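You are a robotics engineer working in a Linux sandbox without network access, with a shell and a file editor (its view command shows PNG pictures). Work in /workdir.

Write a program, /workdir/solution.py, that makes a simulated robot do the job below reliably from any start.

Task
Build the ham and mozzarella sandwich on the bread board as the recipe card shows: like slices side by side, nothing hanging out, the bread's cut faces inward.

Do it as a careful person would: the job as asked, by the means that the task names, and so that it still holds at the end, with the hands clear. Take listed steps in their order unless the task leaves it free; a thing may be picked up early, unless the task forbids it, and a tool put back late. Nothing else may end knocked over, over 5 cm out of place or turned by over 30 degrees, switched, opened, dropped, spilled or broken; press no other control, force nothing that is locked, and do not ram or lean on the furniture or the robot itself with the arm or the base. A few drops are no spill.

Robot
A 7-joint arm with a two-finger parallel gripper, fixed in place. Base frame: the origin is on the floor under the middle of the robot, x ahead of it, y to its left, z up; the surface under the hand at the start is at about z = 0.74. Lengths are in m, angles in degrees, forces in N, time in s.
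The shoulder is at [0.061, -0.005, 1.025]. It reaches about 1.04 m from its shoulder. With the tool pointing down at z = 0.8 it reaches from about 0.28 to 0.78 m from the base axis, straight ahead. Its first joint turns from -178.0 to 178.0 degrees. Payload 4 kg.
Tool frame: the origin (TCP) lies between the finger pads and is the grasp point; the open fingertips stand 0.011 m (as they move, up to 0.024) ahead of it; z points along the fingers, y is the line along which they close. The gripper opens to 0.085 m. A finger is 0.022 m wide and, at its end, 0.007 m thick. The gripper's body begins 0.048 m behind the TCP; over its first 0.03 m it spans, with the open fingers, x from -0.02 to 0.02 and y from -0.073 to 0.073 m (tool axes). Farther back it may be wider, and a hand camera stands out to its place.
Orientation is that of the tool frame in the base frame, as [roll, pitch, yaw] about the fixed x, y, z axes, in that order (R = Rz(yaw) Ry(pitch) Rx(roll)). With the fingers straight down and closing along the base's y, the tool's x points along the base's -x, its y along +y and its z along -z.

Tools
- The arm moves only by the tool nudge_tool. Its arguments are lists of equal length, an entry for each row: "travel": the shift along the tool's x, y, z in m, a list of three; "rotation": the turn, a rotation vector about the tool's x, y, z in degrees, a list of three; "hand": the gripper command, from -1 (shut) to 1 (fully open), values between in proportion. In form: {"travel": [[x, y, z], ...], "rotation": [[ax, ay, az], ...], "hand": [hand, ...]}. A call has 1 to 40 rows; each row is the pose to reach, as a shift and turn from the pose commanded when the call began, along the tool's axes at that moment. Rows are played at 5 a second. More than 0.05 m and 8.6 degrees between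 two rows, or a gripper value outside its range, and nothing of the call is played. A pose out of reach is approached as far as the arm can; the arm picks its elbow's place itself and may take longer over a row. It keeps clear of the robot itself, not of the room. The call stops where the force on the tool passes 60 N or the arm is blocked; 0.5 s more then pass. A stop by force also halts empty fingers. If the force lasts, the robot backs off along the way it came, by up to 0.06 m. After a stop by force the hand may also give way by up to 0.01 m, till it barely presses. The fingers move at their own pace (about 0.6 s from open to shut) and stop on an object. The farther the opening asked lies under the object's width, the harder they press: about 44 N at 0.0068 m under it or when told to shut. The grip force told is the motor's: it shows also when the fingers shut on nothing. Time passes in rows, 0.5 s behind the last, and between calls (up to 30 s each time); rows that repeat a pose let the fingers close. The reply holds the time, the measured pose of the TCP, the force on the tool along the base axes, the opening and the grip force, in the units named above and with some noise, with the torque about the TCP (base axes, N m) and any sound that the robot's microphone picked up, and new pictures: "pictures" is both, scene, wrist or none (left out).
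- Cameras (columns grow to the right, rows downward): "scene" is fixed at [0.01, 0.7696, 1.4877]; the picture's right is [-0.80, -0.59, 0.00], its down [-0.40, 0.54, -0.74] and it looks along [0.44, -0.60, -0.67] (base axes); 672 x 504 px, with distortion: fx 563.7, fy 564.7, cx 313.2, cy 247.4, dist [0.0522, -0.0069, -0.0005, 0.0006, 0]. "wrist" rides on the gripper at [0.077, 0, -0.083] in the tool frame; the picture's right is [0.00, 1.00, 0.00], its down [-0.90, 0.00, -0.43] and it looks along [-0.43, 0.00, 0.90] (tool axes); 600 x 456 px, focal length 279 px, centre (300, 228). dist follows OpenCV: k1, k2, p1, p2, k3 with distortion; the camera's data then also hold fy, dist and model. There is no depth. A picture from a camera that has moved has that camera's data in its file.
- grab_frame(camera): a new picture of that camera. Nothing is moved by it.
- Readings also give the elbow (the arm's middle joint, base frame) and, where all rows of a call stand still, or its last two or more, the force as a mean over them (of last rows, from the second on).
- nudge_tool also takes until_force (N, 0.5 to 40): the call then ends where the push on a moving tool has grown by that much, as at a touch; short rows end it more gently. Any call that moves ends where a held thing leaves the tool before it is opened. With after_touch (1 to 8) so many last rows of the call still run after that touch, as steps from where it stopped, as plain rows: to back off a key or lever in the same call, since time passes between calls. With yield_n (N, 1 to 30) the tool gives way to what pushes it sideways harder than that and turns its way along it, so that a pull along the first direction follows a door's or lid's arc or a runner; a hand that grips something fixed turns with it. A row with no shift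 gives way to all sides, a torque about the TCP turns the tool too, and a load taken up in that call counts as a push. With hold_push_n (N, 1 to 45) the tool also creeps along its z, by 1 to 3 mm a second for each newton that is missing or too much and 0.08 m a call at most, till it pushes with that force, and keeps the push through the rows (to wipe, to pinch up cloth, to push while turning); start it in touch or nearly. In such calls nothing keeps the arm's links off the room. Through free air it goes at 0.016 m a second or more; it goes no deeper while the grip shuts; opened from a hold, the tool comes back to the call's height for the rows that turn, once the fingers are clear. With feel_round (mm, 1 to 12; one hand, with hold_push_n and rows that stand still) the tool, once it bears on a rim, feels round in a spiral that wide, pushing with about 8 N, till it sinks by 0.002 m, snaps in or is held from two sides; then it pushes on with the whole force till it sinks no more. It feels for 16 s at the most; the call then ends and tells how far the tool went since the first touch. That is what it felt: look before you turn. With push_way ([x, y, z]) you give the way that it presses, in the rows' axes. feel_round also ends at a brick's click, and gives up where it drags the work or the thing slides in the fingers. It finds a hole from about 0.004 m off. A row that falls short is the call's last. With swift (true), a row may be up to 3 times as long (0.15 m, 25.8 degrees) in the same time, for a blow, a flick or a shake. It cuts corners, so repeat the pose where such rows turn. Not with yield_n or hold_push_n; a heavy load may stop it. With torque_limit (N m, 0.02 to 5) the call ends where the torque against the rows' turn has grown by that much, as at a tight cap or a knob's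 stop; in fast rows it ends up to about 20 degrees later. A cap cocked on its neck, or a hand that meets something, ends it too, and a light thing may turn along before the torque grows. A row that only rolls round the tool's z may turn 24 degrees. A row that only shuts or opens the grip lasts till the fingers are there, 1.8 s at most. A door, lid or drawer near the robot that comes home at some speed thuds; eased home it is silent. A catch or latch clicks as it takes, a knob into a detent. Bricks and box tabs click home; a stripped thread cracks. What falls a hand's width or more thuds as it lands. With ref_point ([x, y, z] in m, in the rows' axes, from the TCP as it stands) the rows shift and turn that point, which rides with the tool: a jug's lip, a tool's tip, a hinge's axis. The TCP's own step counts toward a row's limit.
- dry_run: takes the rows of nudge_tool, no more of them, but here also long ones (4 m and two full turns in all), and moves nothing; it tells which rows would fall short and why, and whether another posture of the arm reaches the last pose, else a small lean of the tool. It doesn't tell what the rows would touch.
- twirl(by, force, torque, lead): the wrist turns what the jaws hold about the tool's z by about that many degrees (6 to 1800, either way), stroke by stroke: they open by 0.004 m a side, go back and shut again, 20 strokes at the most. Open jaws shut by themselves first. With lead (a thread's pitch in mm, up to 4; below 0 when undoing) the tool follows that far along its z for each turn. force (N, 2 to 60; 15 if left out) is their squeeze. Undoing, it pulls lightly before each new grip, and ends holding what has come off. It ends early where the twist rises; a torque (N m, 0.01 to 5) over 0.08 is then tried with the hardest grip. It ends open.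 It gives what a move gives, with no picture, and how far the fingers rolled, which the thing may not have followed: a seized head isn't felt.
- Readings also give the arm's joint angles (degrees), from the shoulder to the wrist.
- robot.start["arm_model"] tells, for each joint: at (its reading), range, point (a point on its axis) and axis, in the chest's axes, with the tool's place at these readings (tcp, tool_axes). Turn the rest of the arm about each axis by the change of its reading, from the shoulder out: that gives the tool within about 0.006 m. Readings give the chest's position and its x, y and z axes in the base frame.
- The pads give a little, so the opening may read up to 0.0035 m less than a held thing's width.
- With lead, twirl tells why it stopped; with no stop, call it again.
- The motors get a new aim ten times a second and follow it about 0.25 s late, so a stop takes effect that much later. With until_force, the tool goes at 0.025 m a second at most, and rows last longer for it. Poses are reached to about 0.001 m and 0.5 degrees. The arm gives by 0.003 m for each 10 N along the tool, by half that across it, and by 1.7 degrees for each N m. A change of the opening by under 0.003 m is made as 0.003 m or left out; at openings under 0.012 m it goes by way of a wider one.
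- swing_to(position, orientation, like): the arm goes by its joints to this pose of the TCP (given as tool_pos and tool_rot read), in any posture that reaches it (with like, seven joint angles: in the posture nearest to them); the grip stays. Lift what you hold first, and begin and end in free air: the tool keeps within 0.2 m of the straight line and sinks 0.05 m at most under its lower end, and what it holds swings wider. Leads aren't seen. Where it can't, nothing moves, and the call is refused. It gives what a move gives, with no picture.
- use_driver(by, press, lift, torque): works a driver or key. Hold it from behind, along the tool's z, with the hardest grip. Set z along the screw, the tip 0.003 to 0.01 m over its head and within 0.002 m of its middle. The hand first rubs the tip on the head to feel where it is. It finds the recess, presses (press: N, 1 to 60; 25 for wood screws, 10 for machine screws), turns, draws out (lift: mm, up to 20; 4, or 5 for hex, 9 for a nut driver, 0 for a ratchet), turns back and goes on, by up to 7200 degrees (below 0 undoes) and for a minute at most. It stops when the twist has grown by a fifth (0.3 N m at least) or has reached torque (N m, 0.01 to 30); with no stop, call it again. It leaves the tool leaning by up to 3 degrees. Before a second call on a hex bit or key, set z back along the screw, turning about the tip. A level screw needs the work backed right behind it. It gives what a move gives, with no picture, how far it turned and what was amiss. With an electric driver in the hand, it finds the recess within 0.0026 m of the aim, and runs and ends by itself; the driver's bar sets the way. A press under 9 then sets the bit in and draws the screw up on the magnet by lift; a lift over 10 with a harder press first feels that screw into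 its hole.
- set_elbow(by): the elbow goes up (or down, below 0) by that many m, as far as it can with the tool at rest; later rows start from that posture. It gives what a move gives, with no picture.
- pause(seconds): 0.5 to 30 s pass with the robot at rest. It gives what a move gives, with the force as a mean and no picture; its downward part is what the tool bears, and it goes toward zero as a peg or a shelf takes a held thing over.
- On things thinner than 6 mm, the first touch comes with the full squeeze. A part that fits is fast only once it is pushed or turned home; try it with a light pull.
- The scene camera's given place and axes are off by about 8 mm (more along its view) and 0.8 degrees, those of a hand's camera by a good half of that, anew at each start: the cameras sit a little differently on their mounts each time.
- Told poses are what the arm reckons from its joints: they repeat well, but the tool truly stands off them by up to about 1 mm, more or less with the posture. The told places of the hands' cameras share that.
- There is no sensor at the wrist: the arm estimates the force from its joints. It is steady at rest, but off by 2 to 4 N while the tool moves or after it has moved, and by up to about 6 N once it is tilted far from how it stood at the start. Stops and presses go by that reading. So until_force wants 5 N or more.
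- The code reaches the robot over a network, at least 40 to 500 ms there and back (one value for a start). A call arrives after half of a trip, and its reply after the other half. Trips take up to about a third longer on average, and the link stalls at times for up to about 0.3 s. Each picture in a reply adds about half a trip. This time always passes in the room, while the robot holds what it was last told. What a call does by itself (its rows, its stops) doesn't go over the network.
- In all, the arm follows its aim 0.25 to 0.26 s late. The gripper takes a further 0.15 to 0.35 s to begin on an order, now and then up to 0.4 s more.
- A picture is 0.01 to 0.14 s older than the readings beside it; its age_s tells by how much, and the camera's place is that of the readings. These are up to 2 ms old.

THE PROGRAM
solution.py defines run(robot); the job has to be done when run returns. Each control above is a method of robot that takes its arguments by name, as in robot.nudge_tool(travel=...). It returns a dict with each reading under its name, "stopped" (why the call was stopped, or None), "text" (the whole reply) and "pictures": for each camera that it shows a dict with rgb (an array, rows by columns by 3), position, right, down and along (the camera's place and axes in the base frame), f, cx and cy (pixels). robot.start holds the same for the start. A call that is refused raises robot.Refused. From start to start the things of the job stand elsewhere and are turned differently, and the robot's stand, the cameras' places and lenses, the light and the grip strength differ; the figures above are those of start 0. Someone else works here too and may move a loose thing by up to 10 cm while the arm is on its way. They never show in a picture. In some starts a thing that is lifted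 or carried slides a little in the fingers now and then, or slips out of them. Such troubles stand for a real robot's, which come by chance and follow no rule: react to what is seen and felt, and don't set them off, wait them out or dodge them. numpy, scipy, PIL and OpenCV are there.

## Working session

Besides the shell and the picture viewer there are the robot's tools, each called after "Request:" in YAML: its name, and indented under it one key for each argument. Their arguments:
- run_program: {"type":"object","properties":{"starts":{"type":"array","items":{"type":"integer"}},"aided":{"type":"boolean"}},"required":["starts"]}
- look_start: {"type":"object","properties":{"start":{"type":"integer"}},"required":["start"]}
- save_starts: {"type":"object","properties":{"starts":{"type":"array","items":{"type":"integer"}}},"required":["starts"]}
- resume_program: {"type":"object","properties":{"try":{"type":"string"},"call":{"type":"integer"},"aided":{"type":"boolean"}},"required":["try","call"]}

Start 0 reads:
time_s: 0.0
tool_pos: [0.4521, -0.0848, 1.0818]
tool_rot: [180.0, 0.0, -179.9]
force: [0.0, 0.0, 0.0]
ft_torque: [0.0, 0.0, 0.0]
gripper_width: 0.0853
grasp_force: 0.1
joint angles: [14.6, 13.2, 34.9, 86.7, -7.6, 82.4, -159.3]
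elbow: [0.1578, 0.0193, 1.434]
chest position: [-0.0, 0.0, 1.0247]
chest axes: [[1.0, 0.0004, 0.0], [-0.0004, 1.0, 0.0], [0.0, 0.0, 1.0]]
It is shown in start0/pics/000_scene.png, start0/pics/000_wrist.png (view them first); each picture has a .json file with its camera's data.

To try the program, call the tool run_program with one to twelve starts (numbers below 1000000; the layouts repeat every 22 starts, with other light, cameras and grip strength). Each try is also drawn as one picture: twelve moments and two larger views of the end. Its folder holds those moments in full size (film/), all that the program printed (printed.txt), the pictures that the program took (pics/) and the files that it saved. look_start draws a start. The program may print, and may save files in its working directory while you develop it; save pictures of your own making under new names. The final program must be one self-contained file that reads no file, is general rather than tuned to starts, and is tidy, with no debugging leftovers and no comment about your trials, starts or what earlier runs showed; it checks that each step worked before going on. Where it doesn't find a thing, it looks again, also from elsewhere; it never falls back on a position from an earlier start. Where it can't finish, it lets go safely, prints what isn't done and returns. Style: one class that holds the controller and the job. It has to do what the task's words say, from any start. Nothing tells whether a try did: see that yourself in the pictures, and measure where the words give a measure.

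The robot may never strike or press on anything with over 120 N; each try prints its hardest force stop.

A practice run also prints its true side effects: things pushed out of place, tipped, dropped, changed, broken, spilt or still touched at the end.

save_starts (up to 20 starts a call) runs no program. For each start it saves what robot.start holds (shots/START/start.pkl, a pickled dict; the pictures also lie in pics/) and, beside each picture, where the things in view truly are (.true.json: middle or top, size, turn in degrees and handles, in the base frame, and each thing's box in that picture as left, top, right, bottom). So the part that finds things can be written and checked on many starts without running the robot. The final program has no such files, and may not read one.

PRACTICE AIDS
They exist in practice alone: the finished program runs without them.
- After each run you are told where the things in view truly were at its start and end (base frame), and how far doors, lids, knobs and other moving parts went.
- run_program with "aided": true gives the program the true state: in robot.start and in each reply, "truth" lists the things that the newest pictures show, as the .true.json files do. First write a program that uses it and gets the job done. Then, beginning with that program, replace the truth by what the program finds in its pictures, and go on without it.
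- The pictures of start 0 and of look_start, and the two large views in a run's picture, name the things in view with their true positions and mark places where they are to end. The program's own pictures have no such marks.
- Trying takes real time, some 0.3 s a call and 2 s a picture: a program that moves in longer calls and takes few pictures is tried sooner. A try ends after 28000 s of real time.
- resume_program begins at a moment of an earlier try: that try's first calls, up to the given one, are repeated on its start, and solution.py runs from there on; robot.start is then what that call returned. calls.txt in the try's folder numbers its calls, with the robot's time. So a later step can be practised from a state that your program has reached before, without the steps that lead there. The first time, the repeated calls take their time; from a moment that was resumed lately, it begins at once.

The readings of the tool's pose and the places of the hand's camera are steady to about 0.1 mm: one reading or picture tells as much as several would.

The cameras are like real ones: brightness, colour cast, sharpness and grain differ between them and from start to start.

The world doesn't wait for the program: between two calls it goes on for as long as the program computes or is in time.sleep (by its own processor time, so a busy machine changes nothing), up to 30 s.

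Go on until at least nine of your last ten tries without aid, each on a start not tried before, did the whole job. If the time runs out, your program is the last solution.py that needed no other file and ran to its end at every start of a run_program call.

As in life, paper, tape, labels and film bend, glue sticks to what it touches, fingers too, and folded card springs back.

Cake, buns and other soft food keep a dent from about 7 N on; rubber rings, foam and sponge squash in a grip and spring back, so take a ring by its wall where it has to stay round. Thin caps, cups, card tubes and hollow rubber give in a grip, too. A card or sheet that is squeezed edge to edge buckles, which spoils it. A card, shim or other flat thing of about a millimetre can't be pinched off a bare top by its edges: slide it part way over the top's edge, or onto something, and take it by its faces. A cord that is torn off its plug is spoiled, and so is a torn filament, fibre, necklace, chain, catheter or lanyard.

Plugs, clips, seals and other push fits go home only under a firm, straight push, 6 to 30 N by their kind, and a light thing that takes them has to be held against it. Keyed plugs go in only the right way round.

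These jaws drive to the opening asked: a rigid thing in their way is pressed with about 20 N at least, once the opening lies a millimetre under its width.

```bash
cd /workdir; ls -laR . | head -50; cat start0/pics/*.json; nproc; python3 -V; pip list 2>/dev/null
```

```text
.:
total 16
drwxr-xr-x  4 agent agent 4096 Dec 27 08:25 .
drwxr-xr-x 22 root  root  4096 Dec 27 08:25 ..
drwxr-xr-x  2 agent agent 4096 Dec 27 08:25 pics
drwxr-xr-x  3 agent agent 4096 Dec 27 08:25 start0

./pics:
total 8
drwxr-xr-x 2 agent agent 4096 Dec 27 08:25 .
drwxr-xr-x 4 agent agent 4096 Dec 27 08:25 ..

./start0:
total 12
drwxr-xr-x 3 agent agent 4096 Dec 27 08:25 .
drwxr-xr-x 4 agent agent 4096 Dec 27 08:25 ..
drwxr-xr-x 2 agent agent 4096 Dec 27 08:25 pics

./start0/pics:
total 948
drwxr-xr-x 2 agent agent   4096 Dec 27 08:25 .
drwxr-xr-x 3 agent agent   4096 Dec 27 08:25 ..
-rw-r--r-- 1 agent agent    275 Jan  1  1970 000_scene.json
-rw-r--r-- 1 agent agent 523932 Jan  1  1970 000_scene.png
-rw-r--r-- 1 agent agent    196 Jan  1  1970 000_wrist.json
-rw-r--r-- 1 agent agent 429486 Jan  1  1970 000_wrist.png
{"position": [0.01, 0.7696, 1.4877], "right": [-0.804, -0.5947, 0.0], "down": [-0.3996, 0.5402, -0.7406], "along": [0.4404, -0.5955, -0.6719], "f": 563.7, "cx": 313.2, "cy": 247.4, "fy": 564.7, "dist": [0.0522, -0.0069, -0.0005, 0.0006, 0], "model": "radial", "age_s": 0.022}{"position": [0.3757, -0.0839, 1.1653], "right": [-0.0004, 1.0, 0.0004], "down": [0.9026, 0.0002, 0.4303], "along": [0.4303, 0.0005, -0.9026], "f": 278.8, "cx": 300.0, "cy": 228.0, "age_s": 0.035}2
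Python 3.13.15
```

View /workdir/start0/pics/000_scene.png

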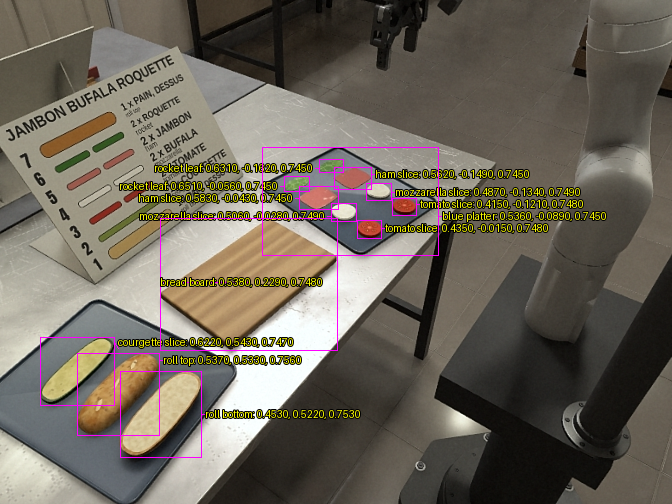

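View /workdir/start0/pics/000_wrist.png

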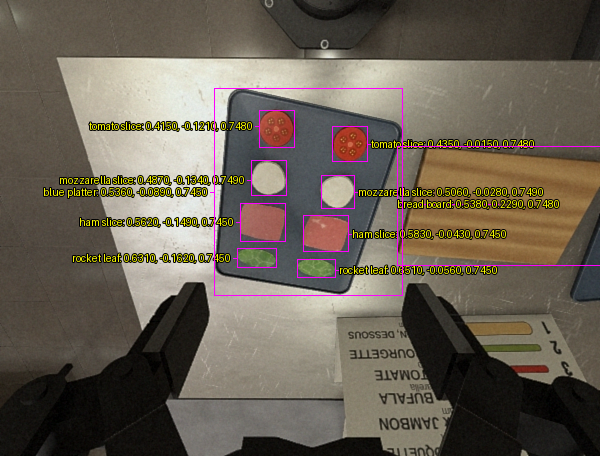

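Request:
save_starts:
  starts: [0,1,2,3,4,5,6,7,8,9,10,11,12,13,14,15,16,17,18,19]

```text
shots/0: start.pkl, pics/000_scene.true.json, pics/000_wrist.true.json
shots/1: start.pkl, pics/000_scene.true.json, pics/000_wrist.true.json
shots/2: start.pkl, pics/000_scene.true.json, pics/000_wrist.true.json
shots/3: start.pkl, pics/000_scene.true.json, pics/000_wrist.true.json
shots/4: start.pkl, pics/000_scene.true.json, pics/000_wrist.true.json
shots/5: start.pkl, pics/000_scene.true.json, pics/000_wrist.true.json
shots/6: start.pkl, pics/000_scene.true.json, pics/000_wrist.true.json
shots/7: start.pkl, pics/000_scene.true.json, pics/000_wrist.true.json
shots/8: start.pkl, pics/000_scene.true.json, pics/000_wrist.true.json
shots/9: start.pkl, pics/000_scene.true.json, pics/000_wrist.true.json
shots/10: start.pkl, pics/000_scene.true.json, pics/000_wrist.true.json
shots/11: start.pkl, pics/000_scene.true.json, pics/000_wrist.true.json
shots/12: start.pkl, pics/000_scene.true.json, pics/000_wrist.true.json
shots/13: start.pkl, pics/000_scene.true.json, pics/000_wrist.true.json
shots/14: start.pkl, pics/000_scene.true.json, pics/000_wrist.true.json
shots/15: start.pkl, pics/000_scene.true.json, pics/000_wrist.true.json
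shots/16: start.pkl, pics/000_scene.true.json, pics/000_wrist.true.json
shots/17: start.pkl, pics/000_scene.true.json, pics/000_wrist.true.json
shots/18: start.pkl, pics/000_scene.true.json, pics/000_wrist.true.json
shots/19: start.pkl, pics/000_scene.true.json, pics/000_wrist.true.json
```

Request:
save_starts:
  starts: [20,21,22,23,24,25,26,27,28,29,30,31,32,33,34,35,36,37,38,39]

```text
shots/20: start.pkl, pics/000_scene.true.json, pics/000_wrist.true.json
shots/21: start.pkl, pics/000_scene.true.json, pics/000_wrist.true.json
shots/22: start.pkl, pics/000_scene.true.json, pics/000_wrist.true.json
shots/23: start.pkl, pics/000_scene.true.json, pics/000_wrist.true.json
shots/24: start.pkl, pics/000_scene.true.json, pics/000_wrist.true.json
shots/25: start.pkl, pics/000_scene.true.json, pics/000_wrist.true.json
shots/26: start.pkl, pics/000_scene.true.json, pics/000_wrist.true.json
shots/27: start.pkl, pics/000_scene.true.json, pics/000_wrist.true.json
shots/28: start.pkl, pics/000_scene.true.json, pics/000_wrist.true.json
shots/29: start.pkl, pics/000_scene.true.json, pics/000_wrist.true.json
shots/30: start.pkl, pics/000_scene.true.json, pics/000_wrist.true.json
shots/31: start.pkl, pics/000_scene.true.json, pics/000_wrist.true.json
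shots/32: start.pkl, pics/000_scene.true.json, pics/000_wrist.true.json
shots/33: start.pkl, pics/000_scene.true.json, pics/000_wrist.true.json
shots/34: start.pkl, pics/000_scene.true.json, pics/000_wrist.true.json
shots/35: start.pkl, pics/000_scene.true.json, pics/000_wrist.true.json
shots/36: start.pkl, pics/000_scene.true.json, pics/000_wrist.true.json
shots/37: start.pkl, pics/000_scene.true.json, pics/000_wrist.true.json
shots/38: start.pkl, pics/000_scene.true.json, pics/000_wrist.true.json
shots/39: start.pkl, pics/000_scene.true.json, pics/000_wrist.true.json
```

```bash
cd /workdir; ls shots/0 shots/0/pics; cat shots/0/pics/000_scene.true.json; echo; python3 -c "
import pickle
s=pickle.load(open('shots/0/start.pkl','rb'))
for k,v in s.items():
    if k!='pictures': print(k,':',v)
for k,v in s['pictures'].items():
    print(k,{a:(b if a!='rgb' else b.shape) for a,b in v.items()})
import numpy, scipy, cv2, PIL
print(numpy.__version__, scipy.__version__, cv2.__version__, PIL.__version__)
"
mkdir -p my; cat > mont.py <<'E'
import sys,cv2,numpy as np
def mont(files,out,cols=3,scale=1.0,labels=None):
    ims=[cv2.imread(f) if isinstance(f,str) else f for f in files]
    h=max(i.shape[0] for i in ims); w=max(i.shape[1] for i in ims)
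    rows=(len(ims)+cols-1)//cols
    M=np.zeros((rows*h,cols*w,3),np.uint8)
    for k,i in enumerate(ims):
        i=i.copy()
        if labels: cv2.putText(i,str(labels[k]),(4,18),0,0.6,(0,255,255),2)
        M[k//cols*h:k//cols*h+i.shape[0],k%cols*w:k%cols*w+i.shape[1]]=i
    if scale!=1: M=cv2.resize(M,None,fx=scale,fy=scale,interpolation=cv2.INTER_AREA if scale<1 else cv2.INTER_CUBIC)
    cv2.imwrite(out,M)
if __name__=='__main__':
    mont(sys.argv[4:],sys.argv[1],int(sys.argv[2]),float(sys.argv[3]),[f.split('/')[-1][:-4] for f in sys.argv[4:]])
E
python3 -c "
from mont import mont
for j,r in enumerate([range(0,6),range(6,12),range(12,18),range(18,24)]):
    mont([f'shots/{i}/pics/000_scene.png' for i in r],f'my/sc{j}.png',3,1,list(r))
"
```

```text
shots/0:
pics
start.pkl

shots/0/pics:
000_scene.json
000_scene.png
000_scene.true.json
000_wrist.json
000_wrist.png
000_wrist.true.json
{"time_s": 0.0, "things": [{"name": "roll bottom", "centre": [0.453, 0.522, 0.753], "size": [0.144, 0.06, 0.018], "yaw": -83.0, "tilt": 0, "foot_top_z": [0.744, 0.762], "box": [120, 371, 201, 457]}, {"name": "courgette slice", "centre": [0.622, 0.543, 0.747], "size": [0.13, 0.048, 0.007], "yaw": -83.0, "tilt": 0, "foot_top_z": [0.744, 0.751], "box": [40, 337, 114, 405]}, {"name": "tomato slice", "centre": [0.435, -0.015, 0.748], "size": [0.05, 0.05, 0.008], "yaw": -51.0, "tilt": 0, "foot_top_z": [0.744, 0.752], "box": [357, 220, 381, 238]}, {"name": "tomato slice", "centre": [0.415, -0.121, 0.748], "size": [0.05, 0.05, 0.008], "yaw": -1.0, "tilt": 0, "foot_top_z": [0.744, 0.752], "box": [392, 198, 416, 215]}, {"name": "mozzarella slice", "centre": [0.506, -0.028, 0.749], "corners": [[0.482, -0.026, 0.749], [0.505, -0.054, 0.749], [0.533, -0.028, 0.751], [0.505, -0.003, 0.751]], "top_z":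 0.753, "box": [331, 203, 356, 221]}, {"name": "mozzarella slice", "centre": [0.487, -0.134, 0.749], "corners": [[0.464, -0.122, 0.749], [0.479, -0.158, 0.75], [0.51, -0.145, 0.749], [0.5, -0.111, 0.749]], "top_z": 0.753, "box": [366, 183, 391, 200]}, {"name": "ham slice", "centre": [0.583, -0.043, 0.745], "corners": [[0.55, -0.069, 0.745], [0.604, -0.08, 0.745], [0.616, -0.016, 0.745], [0.562, -0.006, 0.745]], "top_z": 0.745, "own_corners": [[0.562, -0.006, 0.745], [0.55, -0.069, 0.745], [0.604, -0.08, 0.745], [0.616, -0.016, 0.745]], "lies_open": 1.0, "box": [299, 186, 338, 209]}, {"name": "ham slice", "centre": [0.562, -0.149, 0.745], "corners": [[0.53, -0.175, 0.745], [0.583, -0.185, 0.745], [0.596, -0.122, 0.745], [0.541, -0.112, 0.745]], "top_z": 0.745, "own_corners": [[0.541, -0.112, 0.745], [0.53, -0.175, 0.745], [0.583, -0.185, 0.745], [0.596, -0.122, 0.745]], "lies_open": 1.0, "box": [334, 167, 371, 189]}, {"name": "rocket leaf", "centre": [0.651, -0.056, 0.745], "corners": [[0.639, -0.086, 0.746], [0.652, -0.089, 0.745], [0.664, -0.025, 0.746], [0.651, -0.024, 0.745]], "top_z": 0.746, "own_corners": [[0.643, -0.03, 0.745], [0.634, -0.077, 0.745], [0.66, -0.083, 0.745], [0.669, -0.034, 0.745]], "lies_open": 1.0, "box": [284, 176, 309, 191]}, {"name": "rocket leaf", "centre": [0.631, -0.162, 0.745], "corners": [[0.619, -0.193, 0.746], [0.632, -0.195, 0.745], [0.649, -0.14, 0.746], [0.623, -0.135, 0.746]], "top_z": 0.746, "own_corners": [[0.623, -0.135, 0.746], [0.614, -0.183, 0.746], [0.639, -0.188, 0.746], [0.649, -0.14, 0.746]], "lies_open": 1.0, "box": [319, 159, 343, 172]}, {"name": "roll top", "centre": [0.537, 0.533, 0.756], "size": [0.144, 0.06, 0.025], "yaw": -83.0, "tilt": 0, "foot_top_z": [0.744, 0.769], "box": [77, 353, 159, 435]}, {"name": "bread board",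 "centre": [0.538, 0.229, 0.748], "size": [0.28, 0.18, 0.016], "yaw": 86.0, "tilt": 0, "foot_top_z": [0.74, 0.756], "box": [160, 218, 337, 350]}, {"name": "blue platter", "centre": [0.536, -0.089, 0.745], "size": [0.25, 0.31, 0.01], "yaw": -101.0, "tilt": 0, "foot_top_z": [0.74, 0.75], "box": [262, 147, 438, 255]}]}
stopped : None
text : time_s: 0.0
tool_pos: [0.4521, -0.0848, 1.0818]
tool_rot: [180.0, 0.0, -179.9]
force: [0.0, 0.0, 0.0]
ft_torque: [0.0, 0.0, 0.0]
gripper_width: 0.0853
grasp_force: 0.1
joint angles: [14.6, 13.2, 34.9, 86.7, -7.6, 82.4, -159.3]
elbow: [0.1578, 0.0193, 1.434]
chest position: [-0.0, 0.0, 1.0247]
chest axes: [[1.0, 0.0004, 0.0], [-0.0004, 1.0, 0.0], [0.0, 0.0, 1.0]]
time_s : 0.0
tool_pos : [0.4521, -0.0848, 1.0818]
tool_rot : [180.0, 0.0, -179.9]
force : [0.0, 0.0, 0.0]
ft_torque : [0.0, 0.0, 0.0]
gripper_width : 0.0853
grasp_force : 0.1
joint angles : [14.6, 13.2, 34.9, 86.7, -7.6, 82.4, -159.3]
elbow : [0.1578, 0.0193, 1.434]
chest position : [-0.0, 0.0, 1.0247]
chest axes : [[1.0, 0.0004, 0.0], [-0.0004, 1.0, 0.0], [0.0, 0.0, 1.0]]
arm_model : {'at': [14.57, 13.19, 34.93, 86.75, -7.58, 82.41, -159.32], 'range': [[-175.0, 175.0], [-126.0, 126.0], [-175.0, 175.0], [2.0, 145.0], [-175.0, 175.0], [-117.0, 117.0], [-175.0, 175.0]], 'point': [[0.06, 0.0, -0.1284], [0.0613, -0.0052, 0.0], [0.1094, 0.0007, 0.2048], [0.158, 0.0187, 0.4088], [0.3535, -0.0482, 0.3806], [0.4518, -0.0851, 0.3666], [0.4519, -0.0849, 0.1992]], 'axis': [[0.0, 0.0, 1.0], [-0.2515, 0.9679, 0.0], [-0.2208, -0.0574, -0.9736], [0.3334, 0.9337, -0.1307], [-0.9276, 0.3496, 0.1316], [0.3527, 0.9357, 0.0001], [-0.0006, 0.0001, 1.0]], 'slides': [False, False, False, False, False, False, False], 'tcp': [0.452, -0.0849, 0.0571], 'tool_axes': [[-1.0, -0.0005, -0.0006], [-0.0005, 1.0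, -0.0001], [0.0006, -0.0001, -1.0]]}
scene {'position': array([0.01  , 0.7696, 1.4877]), 'right': array([-0.804 , -0.5947,  0.    ]), 'down': array([-0.3996,  0.5402, -0.7406]), 'along': array([ 0.4404, -0.5955, -0.6719]), 'f': 563.7, 'cx': 313.2, 'cy': 247.4, 'fy': 564.7, 'dist': array([ 0.0522, -0.0069, -0.0005,  0.0006,  0.    ]), 'model': 'radial', 'age_s': 0.022, 'rgb': (504, 672, 3)}
wrist {'position': array([ 0.3757, -0.0839,  1.1653]), 'right': array([-4.e-04,  1.e+00,  4.e-04]), 'down': array([9.026e-01, 2.000e-04, 4.303e-01]), 'along': array([ 4.303e-01,  5.000e-04, -9.026e-01]), 'f': 278.8, 'cx': 300.0, 'cy': 228.0, 'age_s': 0.035, 'rgb': (456, 600, 3)}
2.3.5 1.16.1 4.12.0 12.3.0
```

View /workdir/my/sc0.png

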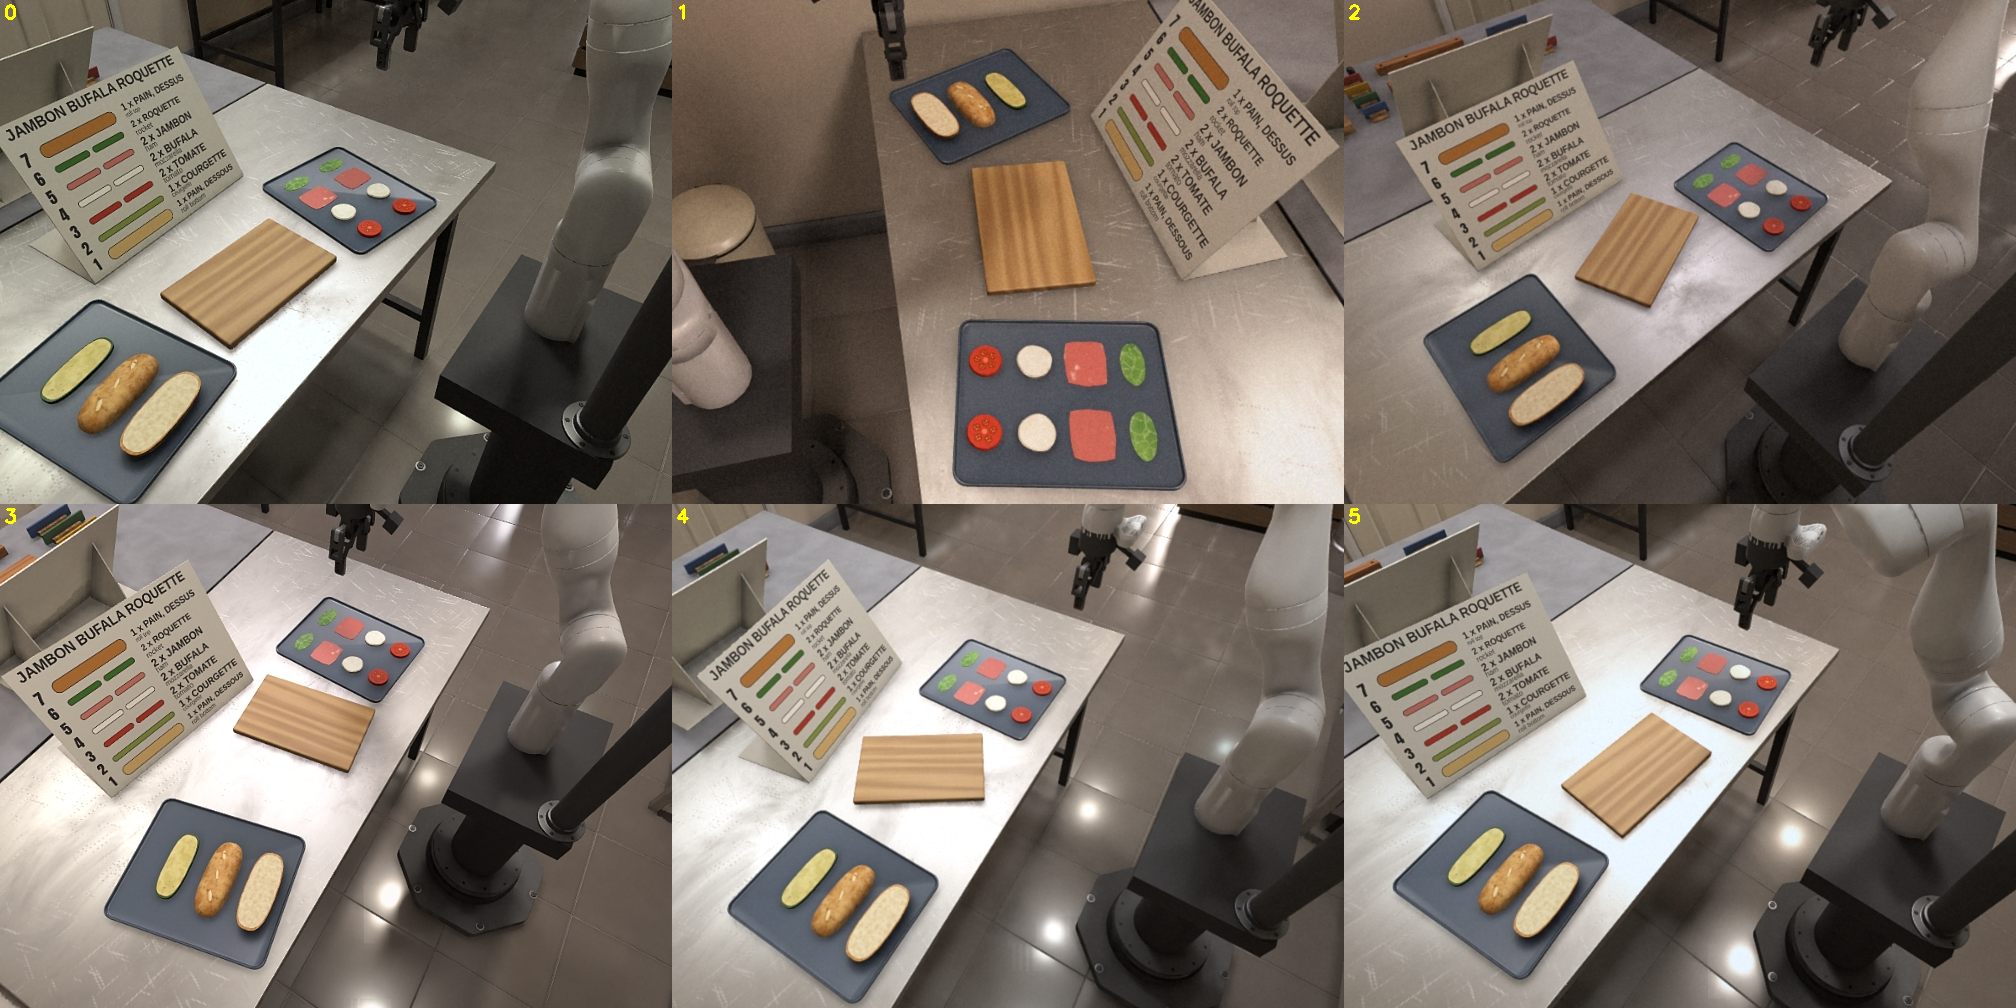

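View /workdir/my/sc1.png

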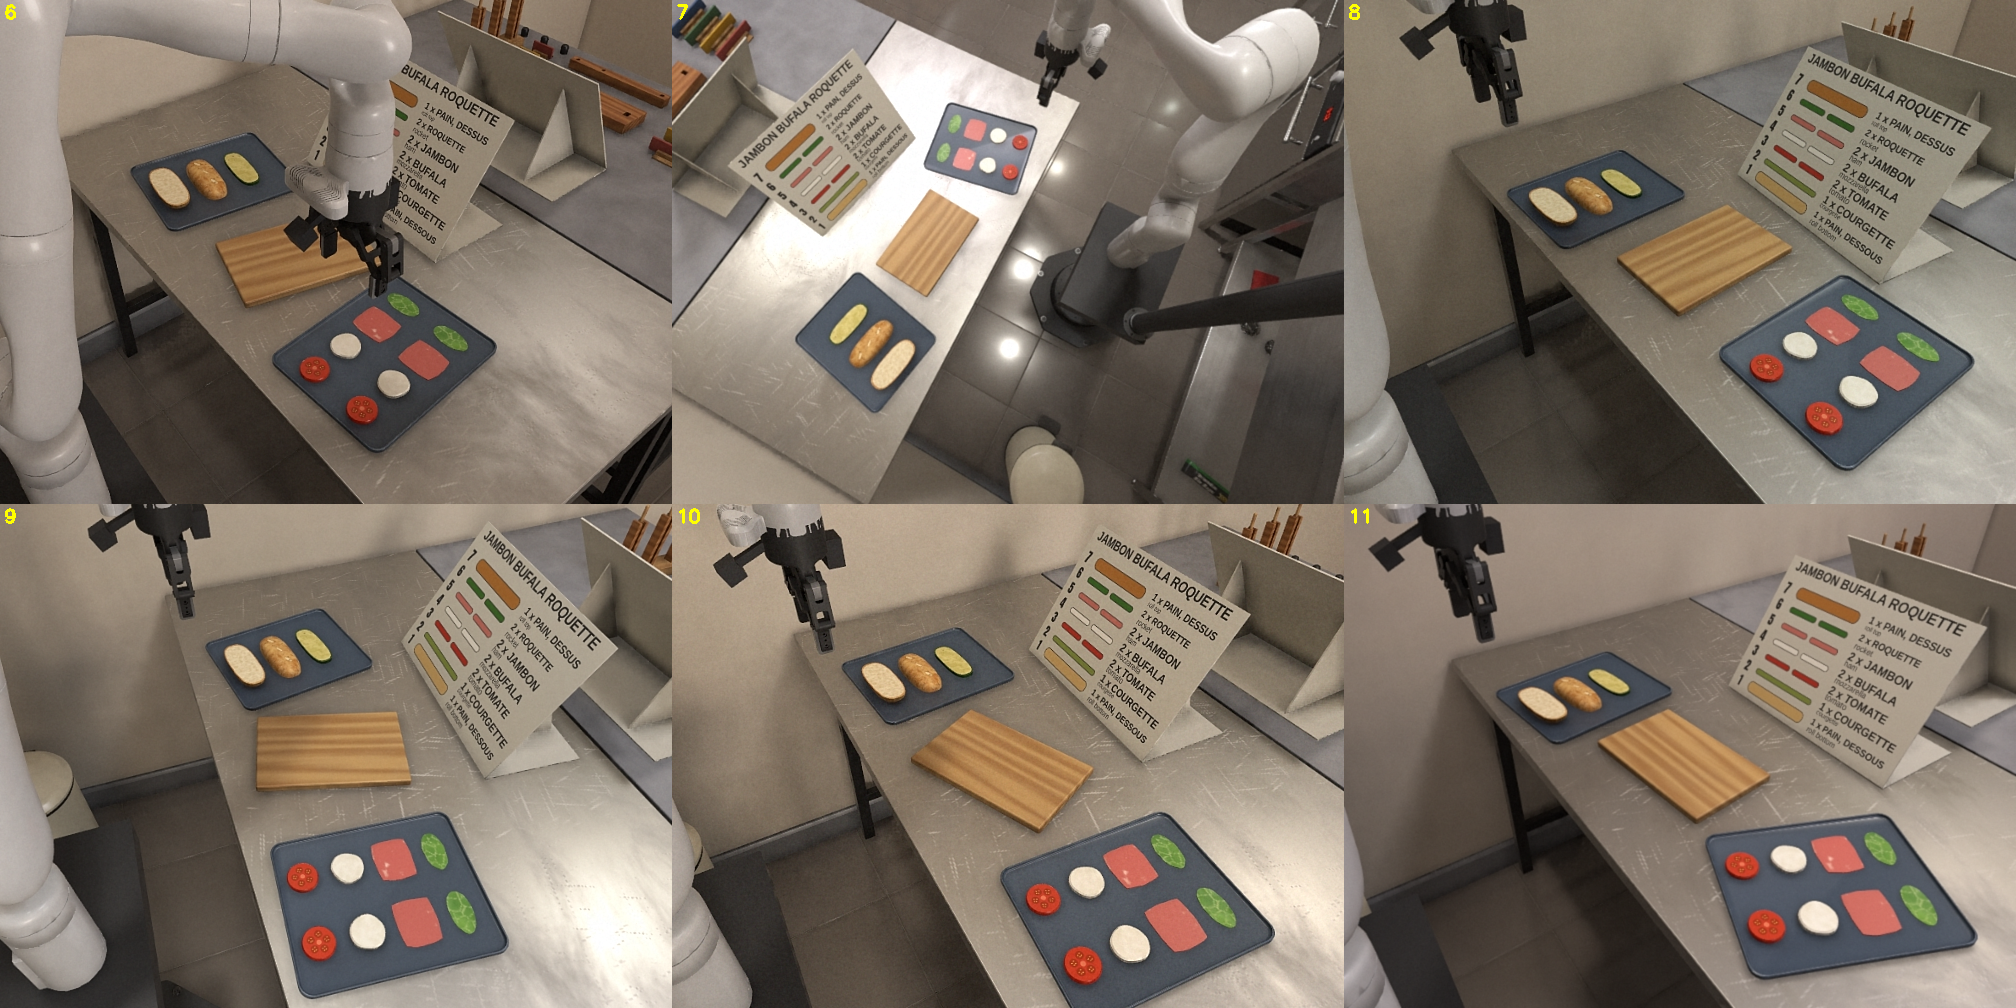

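View /workdir/my/sc2.png

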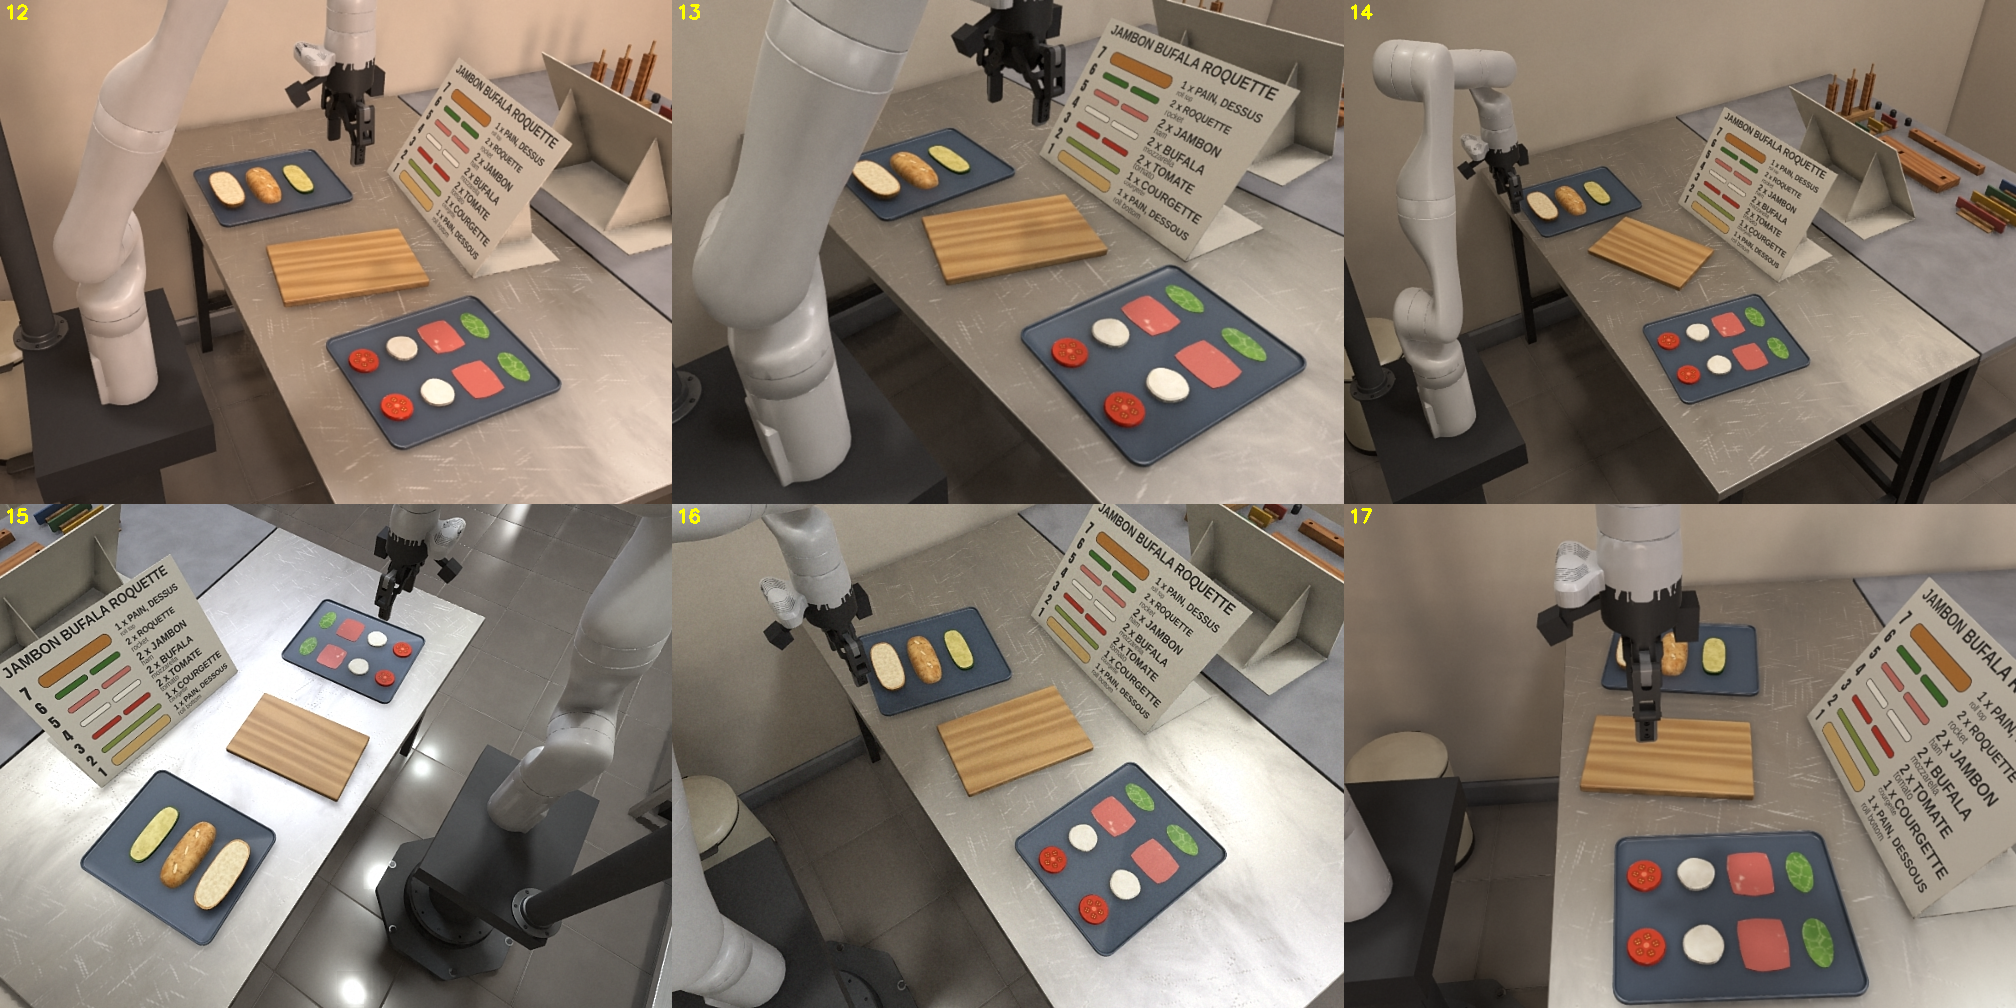

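View /workdir/my/sc3.png

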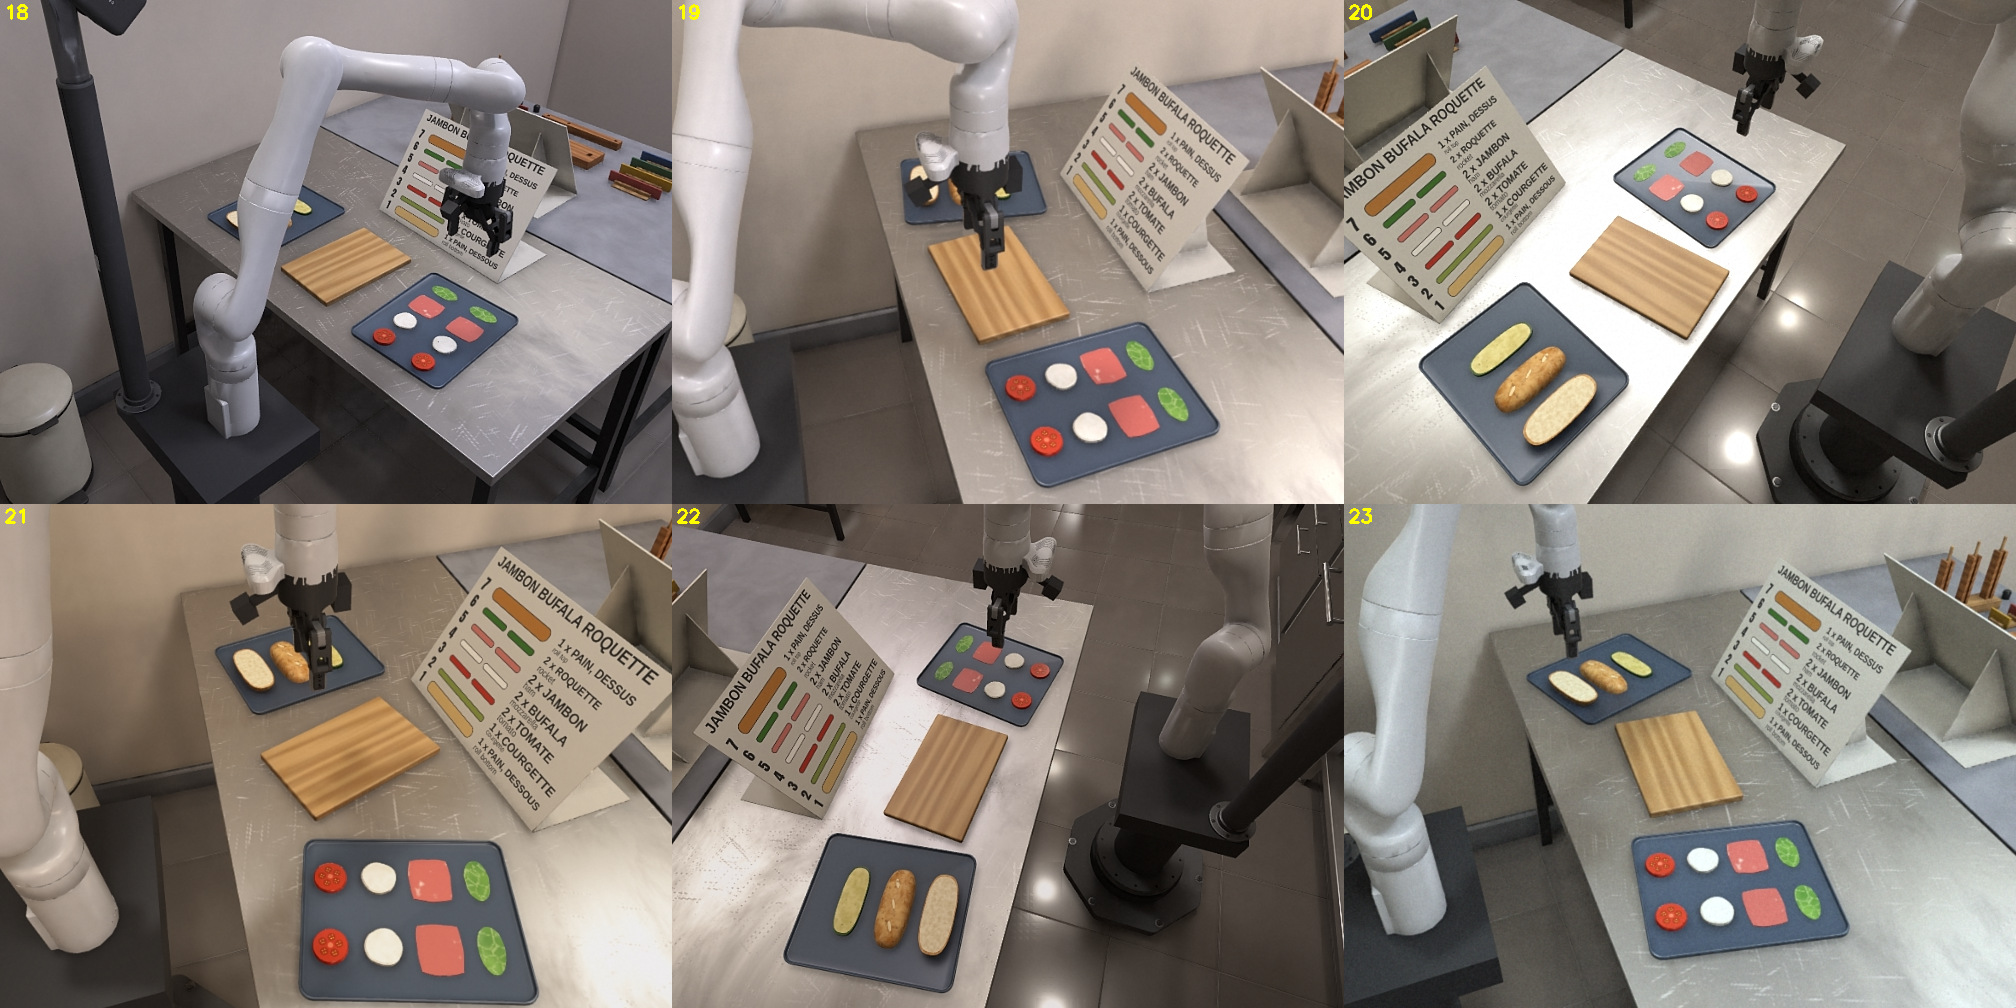

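```bash
cd /workdir; python3 -c "
import json,pickle
for i in range(24):
    T={}
    s=pickle.load(open(f'shots/{i}/start.pkl','rb'))
    t=json.load(open(f'shots/{i}/pics/000_scene.true.json'))['things']
    o=f'{i} tool {s[\"tool_pos\"]} {s[\"tool_rot\"][2]} J{[round(a) for a in s[\"joint angles\"]]} f{s[\"pictures\"][\"wrist\"][\"f\"]} '
    for x in t:
        if x['name'] in('roll bottom','bread board','blue platter'): o+=f'|{x[\"name\"][-5:]} {x[\"centre\"]} {x[\"yaw\"]}'+(str(x['size'][:2]) if x['size'][0] not in (.144,.28,.25) else '')
    print(o,len(t))
"
```

```text
0 tool [0.4521, -0.0848, 1.0818] -179.9 J[15, 13, 35, 87, -8, 82, -159] f278.8 |ottom [0.453, 0.522, 0.753] -83.0|board [0.538, 0.229, 0.748] 86.0|atter [0.536, -0.089, 0.745] -101.0 13
1 tool [0.3846, 0.2524, 1.0849] -180.0 J[24, 15, -18, 83, 5, 83, 138] f278.8 |ottom [0.453, 0.498, 0.753] -69.0|board [0.575, 0.195, 0.748] -95.0 12
2 tool [0.4606, -0.2887, 1.0727] -179.8 J[-20, 26, 28, 70, -12, 87, -134] f278.8 |ottom [0.375, 0.518, 0.753] -91.0|board [0.534, 0.168, 0.748] 114.0|atter [0.487, -0.152, 0.745] -87.0 13
3 tool [0.5433, -0.0235, 1.0095] -180.0 J[23, 29, 43, 82, -20, 77, -160] f278.8 |ottom [0.374, 0.597, 0.753] -77.0|board [0.51, 0.222, 0.748] -172.0|atter [0.535, -0.041, 0.745] -93.0 13
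4 tool [0.4831, -0.2075, 1.0057] -180.0 J[-2, 26, 37, 84, -16, 74, -139] f278.8 |ottom [0.524, 0.534, 0.753] -91.0|board [0.659, 0.214, 0.748] 32.0|atter [0.649, -0.093, 0.745] -91.0 13
5 tool [0.4591, -0.0245, 1.0379] -179.9 J[51, 36, 93, 94, -36, 88, -136] f278.8 |ottom [0.493, 0.551, 0.753] -84.0|board [0.549, 0.232, 0.748] -95.0|atter [0.57, -0.104, 0.745] -84.0 13
6 tool [0.445, -0.1139, 1.0655] -179.7 J[14, 14, 40, 89, -9, 80, -153] f278.8 |ottom [0.523, 0.554, 0.753] -98.0|board [0.617, 0.224, 0.748] 165.0|atter [0.585, -0.059, 0.745] -85.0 13
7 tool [0.4277, -0.1631, 1.0637] -179.9 J[7, 14, 41, 90, -10, 80, -145] f278.8 |ottom [0.491, 0.578, 0.753] -101.0|board [0.583, 0.237, 0.748] -95.0|atter [0.59, -0.11, 0.745] -80.0 13
8 tool [0.3634, 0.2821, 1.0809] 179.9 J[37, 14, -7, 83, 2, 82, 135] f278.8 |ottom [0.504, 0.459, 0.753] -88.0|board [0.667, 0.166, 0.748] -178.0 12
9 tool [0.329, 0.3209, 1.0839] -179.9 J[49, 15, -1, 82, 0, 83, 130] f278.8 |ottom [0.447, 0.534, 0.753] -81.0|board [0.541, 0.249, 0.748] 164.0 12
10 tool [0.3291, 0.2736, 1.0579] -180.0 J[42, 11, -4, 92, 1, 77, 134] f278.8 |ottom [0.489, 0.53, 0.753] -86.0|board [0.586, 0.199, 0.748] 115.0 12
11 tool [0.3396, 0.3096, 1.0779] -179.9 J[48, 15, 0, 84, 0, 82, 132] f278.8 |ottom [0.513, 0.557, 0.753] -83.0|board [0.651, 0.255, 0.748] -84.0 12
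12 tool [0.4549, 0.066, 1.0565] -179.9 J[-34, 24, -64, 88, 22, 81, 149] f278.8 |ottom [0.369, 0.488, 0.753] -90.0|board [0.505, 0.148, 0.748] 172.0|atter [0.541, -0.149, 0.745] -87.0 13
13 tool [0.4538, 0.1097, 1.0232] 180.0 J[-27, 27, -64, 92, 25, 77, 140] f278.8 |ottom [0.409, 0.464, 0.753] -92.0|board [0.509, 0.17, 0.748] 159.0|atter [0.504, -0.152, 0.745] -97.0 14
14 tool [0.3315, 0.3187, 0.9953] -179.9 J[49, 18, -1, 95, 0, 67, 130] f278.8 |ottom [0.504, 0.583, 0.753] -91.0|board [0.672, 0.263, 0.748] -62.0 12
15 tool [0.447, -0.1073, 1.0386] -179.9 J[12, 15, 36, 93, -9, 75, -155] f278.8 |ottom [0.474, 0.444, 0.753] -86.0|board [0.523, 0.117, 0.748] -173.0|atter [0.569, -0.207, 0.745] -86.0 13
16 tool [0.4134, 0.2738, 1.0129] 180.0 J[27, 22, -16, 87, 6, 72, 137] f278.8 |ottom [0.534, 0.455, 0.753] -102.0|board [0.666, 0.143, 0.748] 170.0|atter [0.637, 0.433, 0.745] -102.0 13
17 tool [0.4599, -0.0148, 1.0566] 180.0 J[125, -44, 81, 92, 43, 95, 138] f278.8 |ottom [0.469, 0.55, 0.753] -100.0|board [0.515, 0.231, 0.748] 171.0|atter [0.566, -0.072, 0.745] -92.0 13
18 tool [0.5196, -0.1601, 1.0374] -179.9 J[4, 28, 39, 77, -17, 81, -146] f278.8 |ottom [0.465, 0.509, 0.753] -88.0|board [0.554, 0.214, 0.748] 178.0|atter [0.552, -0.079, 0.745] -86.0 13
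19 tool [0.4599, 0.0108, 1.0499] -179.9 J[56, 37, 95, 92, -37, 91, -140] f278.8 |ottom [0.491, 0.585, 0.753] -98.0|board [0.555, 0.245, 0.748] -84.0|atter [0.635, -0.064, 0.745] -87.0 13
20 tool [0.4955, -0.0679, 1.0046] 180.0 J[24, 24, 48, 91, -19, 73, -152] f278.8 |ottom [0.505, 0.512, 0.753] -98.0|board [0.549, 0.195, 0.748] 4.0|atter [0.615, -0.072, 0.745] -97.0 13
21 tool [0.436, 0.1466, 1.0196] 180.0 J[-6, 18, -36, 94, 11, 72, 148] f278.8 |ottom [0.398, 0.498, 0.753] -78.0|board [0.526, 0.216, 0.748] 20.0|atter [0.512, -0.11, 0.745] -106.0 14
22 tool [0.4635, 0.0541, 1.0414] -180.0 J[-36, 26, -64, 89, 24, 80, 149] f278.8 |ottom [0.453, 0.522, 0.753] -83.0|board [0.538, 0.229, 0.748] 86.0|atter [0.536, -0.089, 0.745] -101.0 13
23 tool [0.4064, 0.3269, 0.9785] 180.0 J[37, 26, -9, 85, 4, 68, 133] f278.8 |ottom [0.453, 0.498, 0.753] -69.0|board [0.575, 0.195, 0.748] -95.0|atter [0.551, 0.535, 0.745] -69.0 13
```

```bash
cd /workdir; mkdir -p exp; cat > exp/lib.py <<'E'
import numpy as np, cv2, pickle, math
from scipy.spatial.transform import Rotation as Rot
def tip(w):
    return 0.011+math.sqrt(0.0575**2-(0.037-(0.0854-w)/2)**2)-0.044
def down(yaw,pitch=0,roll=0):
    return Rot.from_euler('z',yaw,degrees=True)*Rot.from_euler('x',180,degrees=True)*Rot.from_euler('y',pitch,degrees=True)*Rot.from_euler('x',roll,degrees=True)
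def near(a,ref=180,per=180):
    return ref+(a-ref+per/2)%per-per/2
class B:
    def __init__(s,robot):
        s.r=robot; s.last=robot.start; s.w=min(0.085,robot.start['gripper_width']); s.truth=robot.start.get('truth'); s.n=0; s.log=[]
        s.sync()
    def sync(s):
        s.p=np.array(s.last['tool_pos']); s.R=Rot.from_euler('xyz',s.last['tool_rot'],degrees=True)
    def play(s,poses,tag='',**kw):
        for i in range(0,len(poses),40):
            ch=poses[i:i+40]; Ri=s.R.inv()
            k=dict(kw)
            if i+40<len(poses): k.pop('pictures',None)
            o=s.r.nudge_tool(travel=[Ri.apply(np.array(p)-s.p).tolist() for p,R,w in ch],rotation=[(Ri*R).as_rotvec(degrees=True).tolist() for p,R,w in ch],hand=[float(np.clip(2*w/0.085-1,-1,1)) for p,R,w in ch],**k)
            s.last=o; s.n+=1
            s.p,s.R,s.w=np.array(ch[-1][0],float),ch[-1][1],ch[-1][2]
            if o.get('truth'): s.truth=o['truth']
            if o['stopped'] or 'hold_push_n' in kw: s.sync(); break
        if tag is not None: s.show(tag)
        return o
    def show(s,tag):
        o=s.last
        print(f"{s.n} {tag} t={o['time_s']} p={o['tool_pos']} e={np.round((np.array(o['tool_pos'])-s.p)*1000,1).tolist()} F={o['force']} w={o['gripper_width']}({s.w:.4f}) g={o['grasp_force']}",o['stopped'] or '')
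    def path(s,p,R=None,w=None,step=0.04,astep=8,hold=0,frm=None):
        p0,R0,w0=frm or (s.p,s.R,s.w)
        R=R0 if R is None else R; w=w0 if w is None else w; p=np.array(p,float)
        rv=(R0.inv()*R).as_rotvec()
        n=max(1,math.ceil(np.linalg.norm(p-p0)/step),math.ceil(np.degrees(np.linalg.norm(rv))/astep))
        return [(p0+(p-p0)*k/n,R0*Rot.from_rotvec(rv*k/n),w) for k in range(1,n+1)]+[(p,R,w)]*hold
    def go(s,p,R=None,w=None,step=0.04,astep=8,hold=0,tag=None,**kw):
        return s.play(s.path(p,R,w,step,astep,hold),tag,**kw)
    def pic(s,name,cam='wrist'):
        o=s.r.grab_frame(camera=cam); s.n+=1
        if o.get('truth'): s.truth=o['truth']
        cv2.imwrite(f'x_{name}.png',o['pictures'][cam]['rgb'][:,:,::-1])
        pickle.dump(dict(o,last={k:v for k,v in s.last.items() if k!='pictures'}),open(f'x_{name}.pkl','wb'))
        return o
    def things(s,name):
        t=s.truth['things'] if isinstance(s.truth,dict) else s.truth
        if isinstance(t,dict): t=[x for v in t.values() for x in v]
        return [x for x in t if x['name']==name]
E
cat > exp/e1.py <<'E'
def run(robot):
    b=B(robot)
    print(type(b.truth), str(b.truth)[:200])
    T={n:b.things(n) for n in ['roll bottom','roll top','courgette slice','tomato slice','mozzarella slice','ham slice','rocket leaf','bread board']}
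    bd=np.array(T['bread board'][0]['centre'])
    o=b.go([0.55,0.22,0.98],down(180,-35),tag='card',hold=2); print(o['text']); o=b.pic('card'); print(o.keys())
    for n in ['roll bottom','roll top','courgette slice','ham slice','rocket leaf','mozzarella slice']:
        c=T[n][0]['centre']
        b.go([c[0]+0.02,c[1],0.82],down(180),hold=1,tag=n); b.pic(n.replace(' ','_'))
    b.go([bd[0],bd[1],0.83],down(180),hold=1,tag='board'); b.pic('board')
    for w in [0.085,0.07,0.06,0.05,0.035,0.02,0.0]:
        b.go([bd[0],bd[1],0.756+tip(w)+0.008],w=w,hold=4,tag=f'above {w}')
        z=0.756+tip(w)
        for dz in [0.002,0.001,0,-0.001,-0.002,-0.003]:
            b.go([bd[0],bd[1],z+dz],hold=2,tag=f'   dz {dz}')
        b.go([bd[0],bd[1],0.79])
    o=b.go([bd[0],bd[1],0.775],step=0.002,until_force=6,tag='until'); print(o['text'])
    b.go([bd[0],bd[1],0.85],tag='up'); b.pic('shut')
E
cat exp/lib.py exp/e1.py > solution.py
```

```text
(no output)
```

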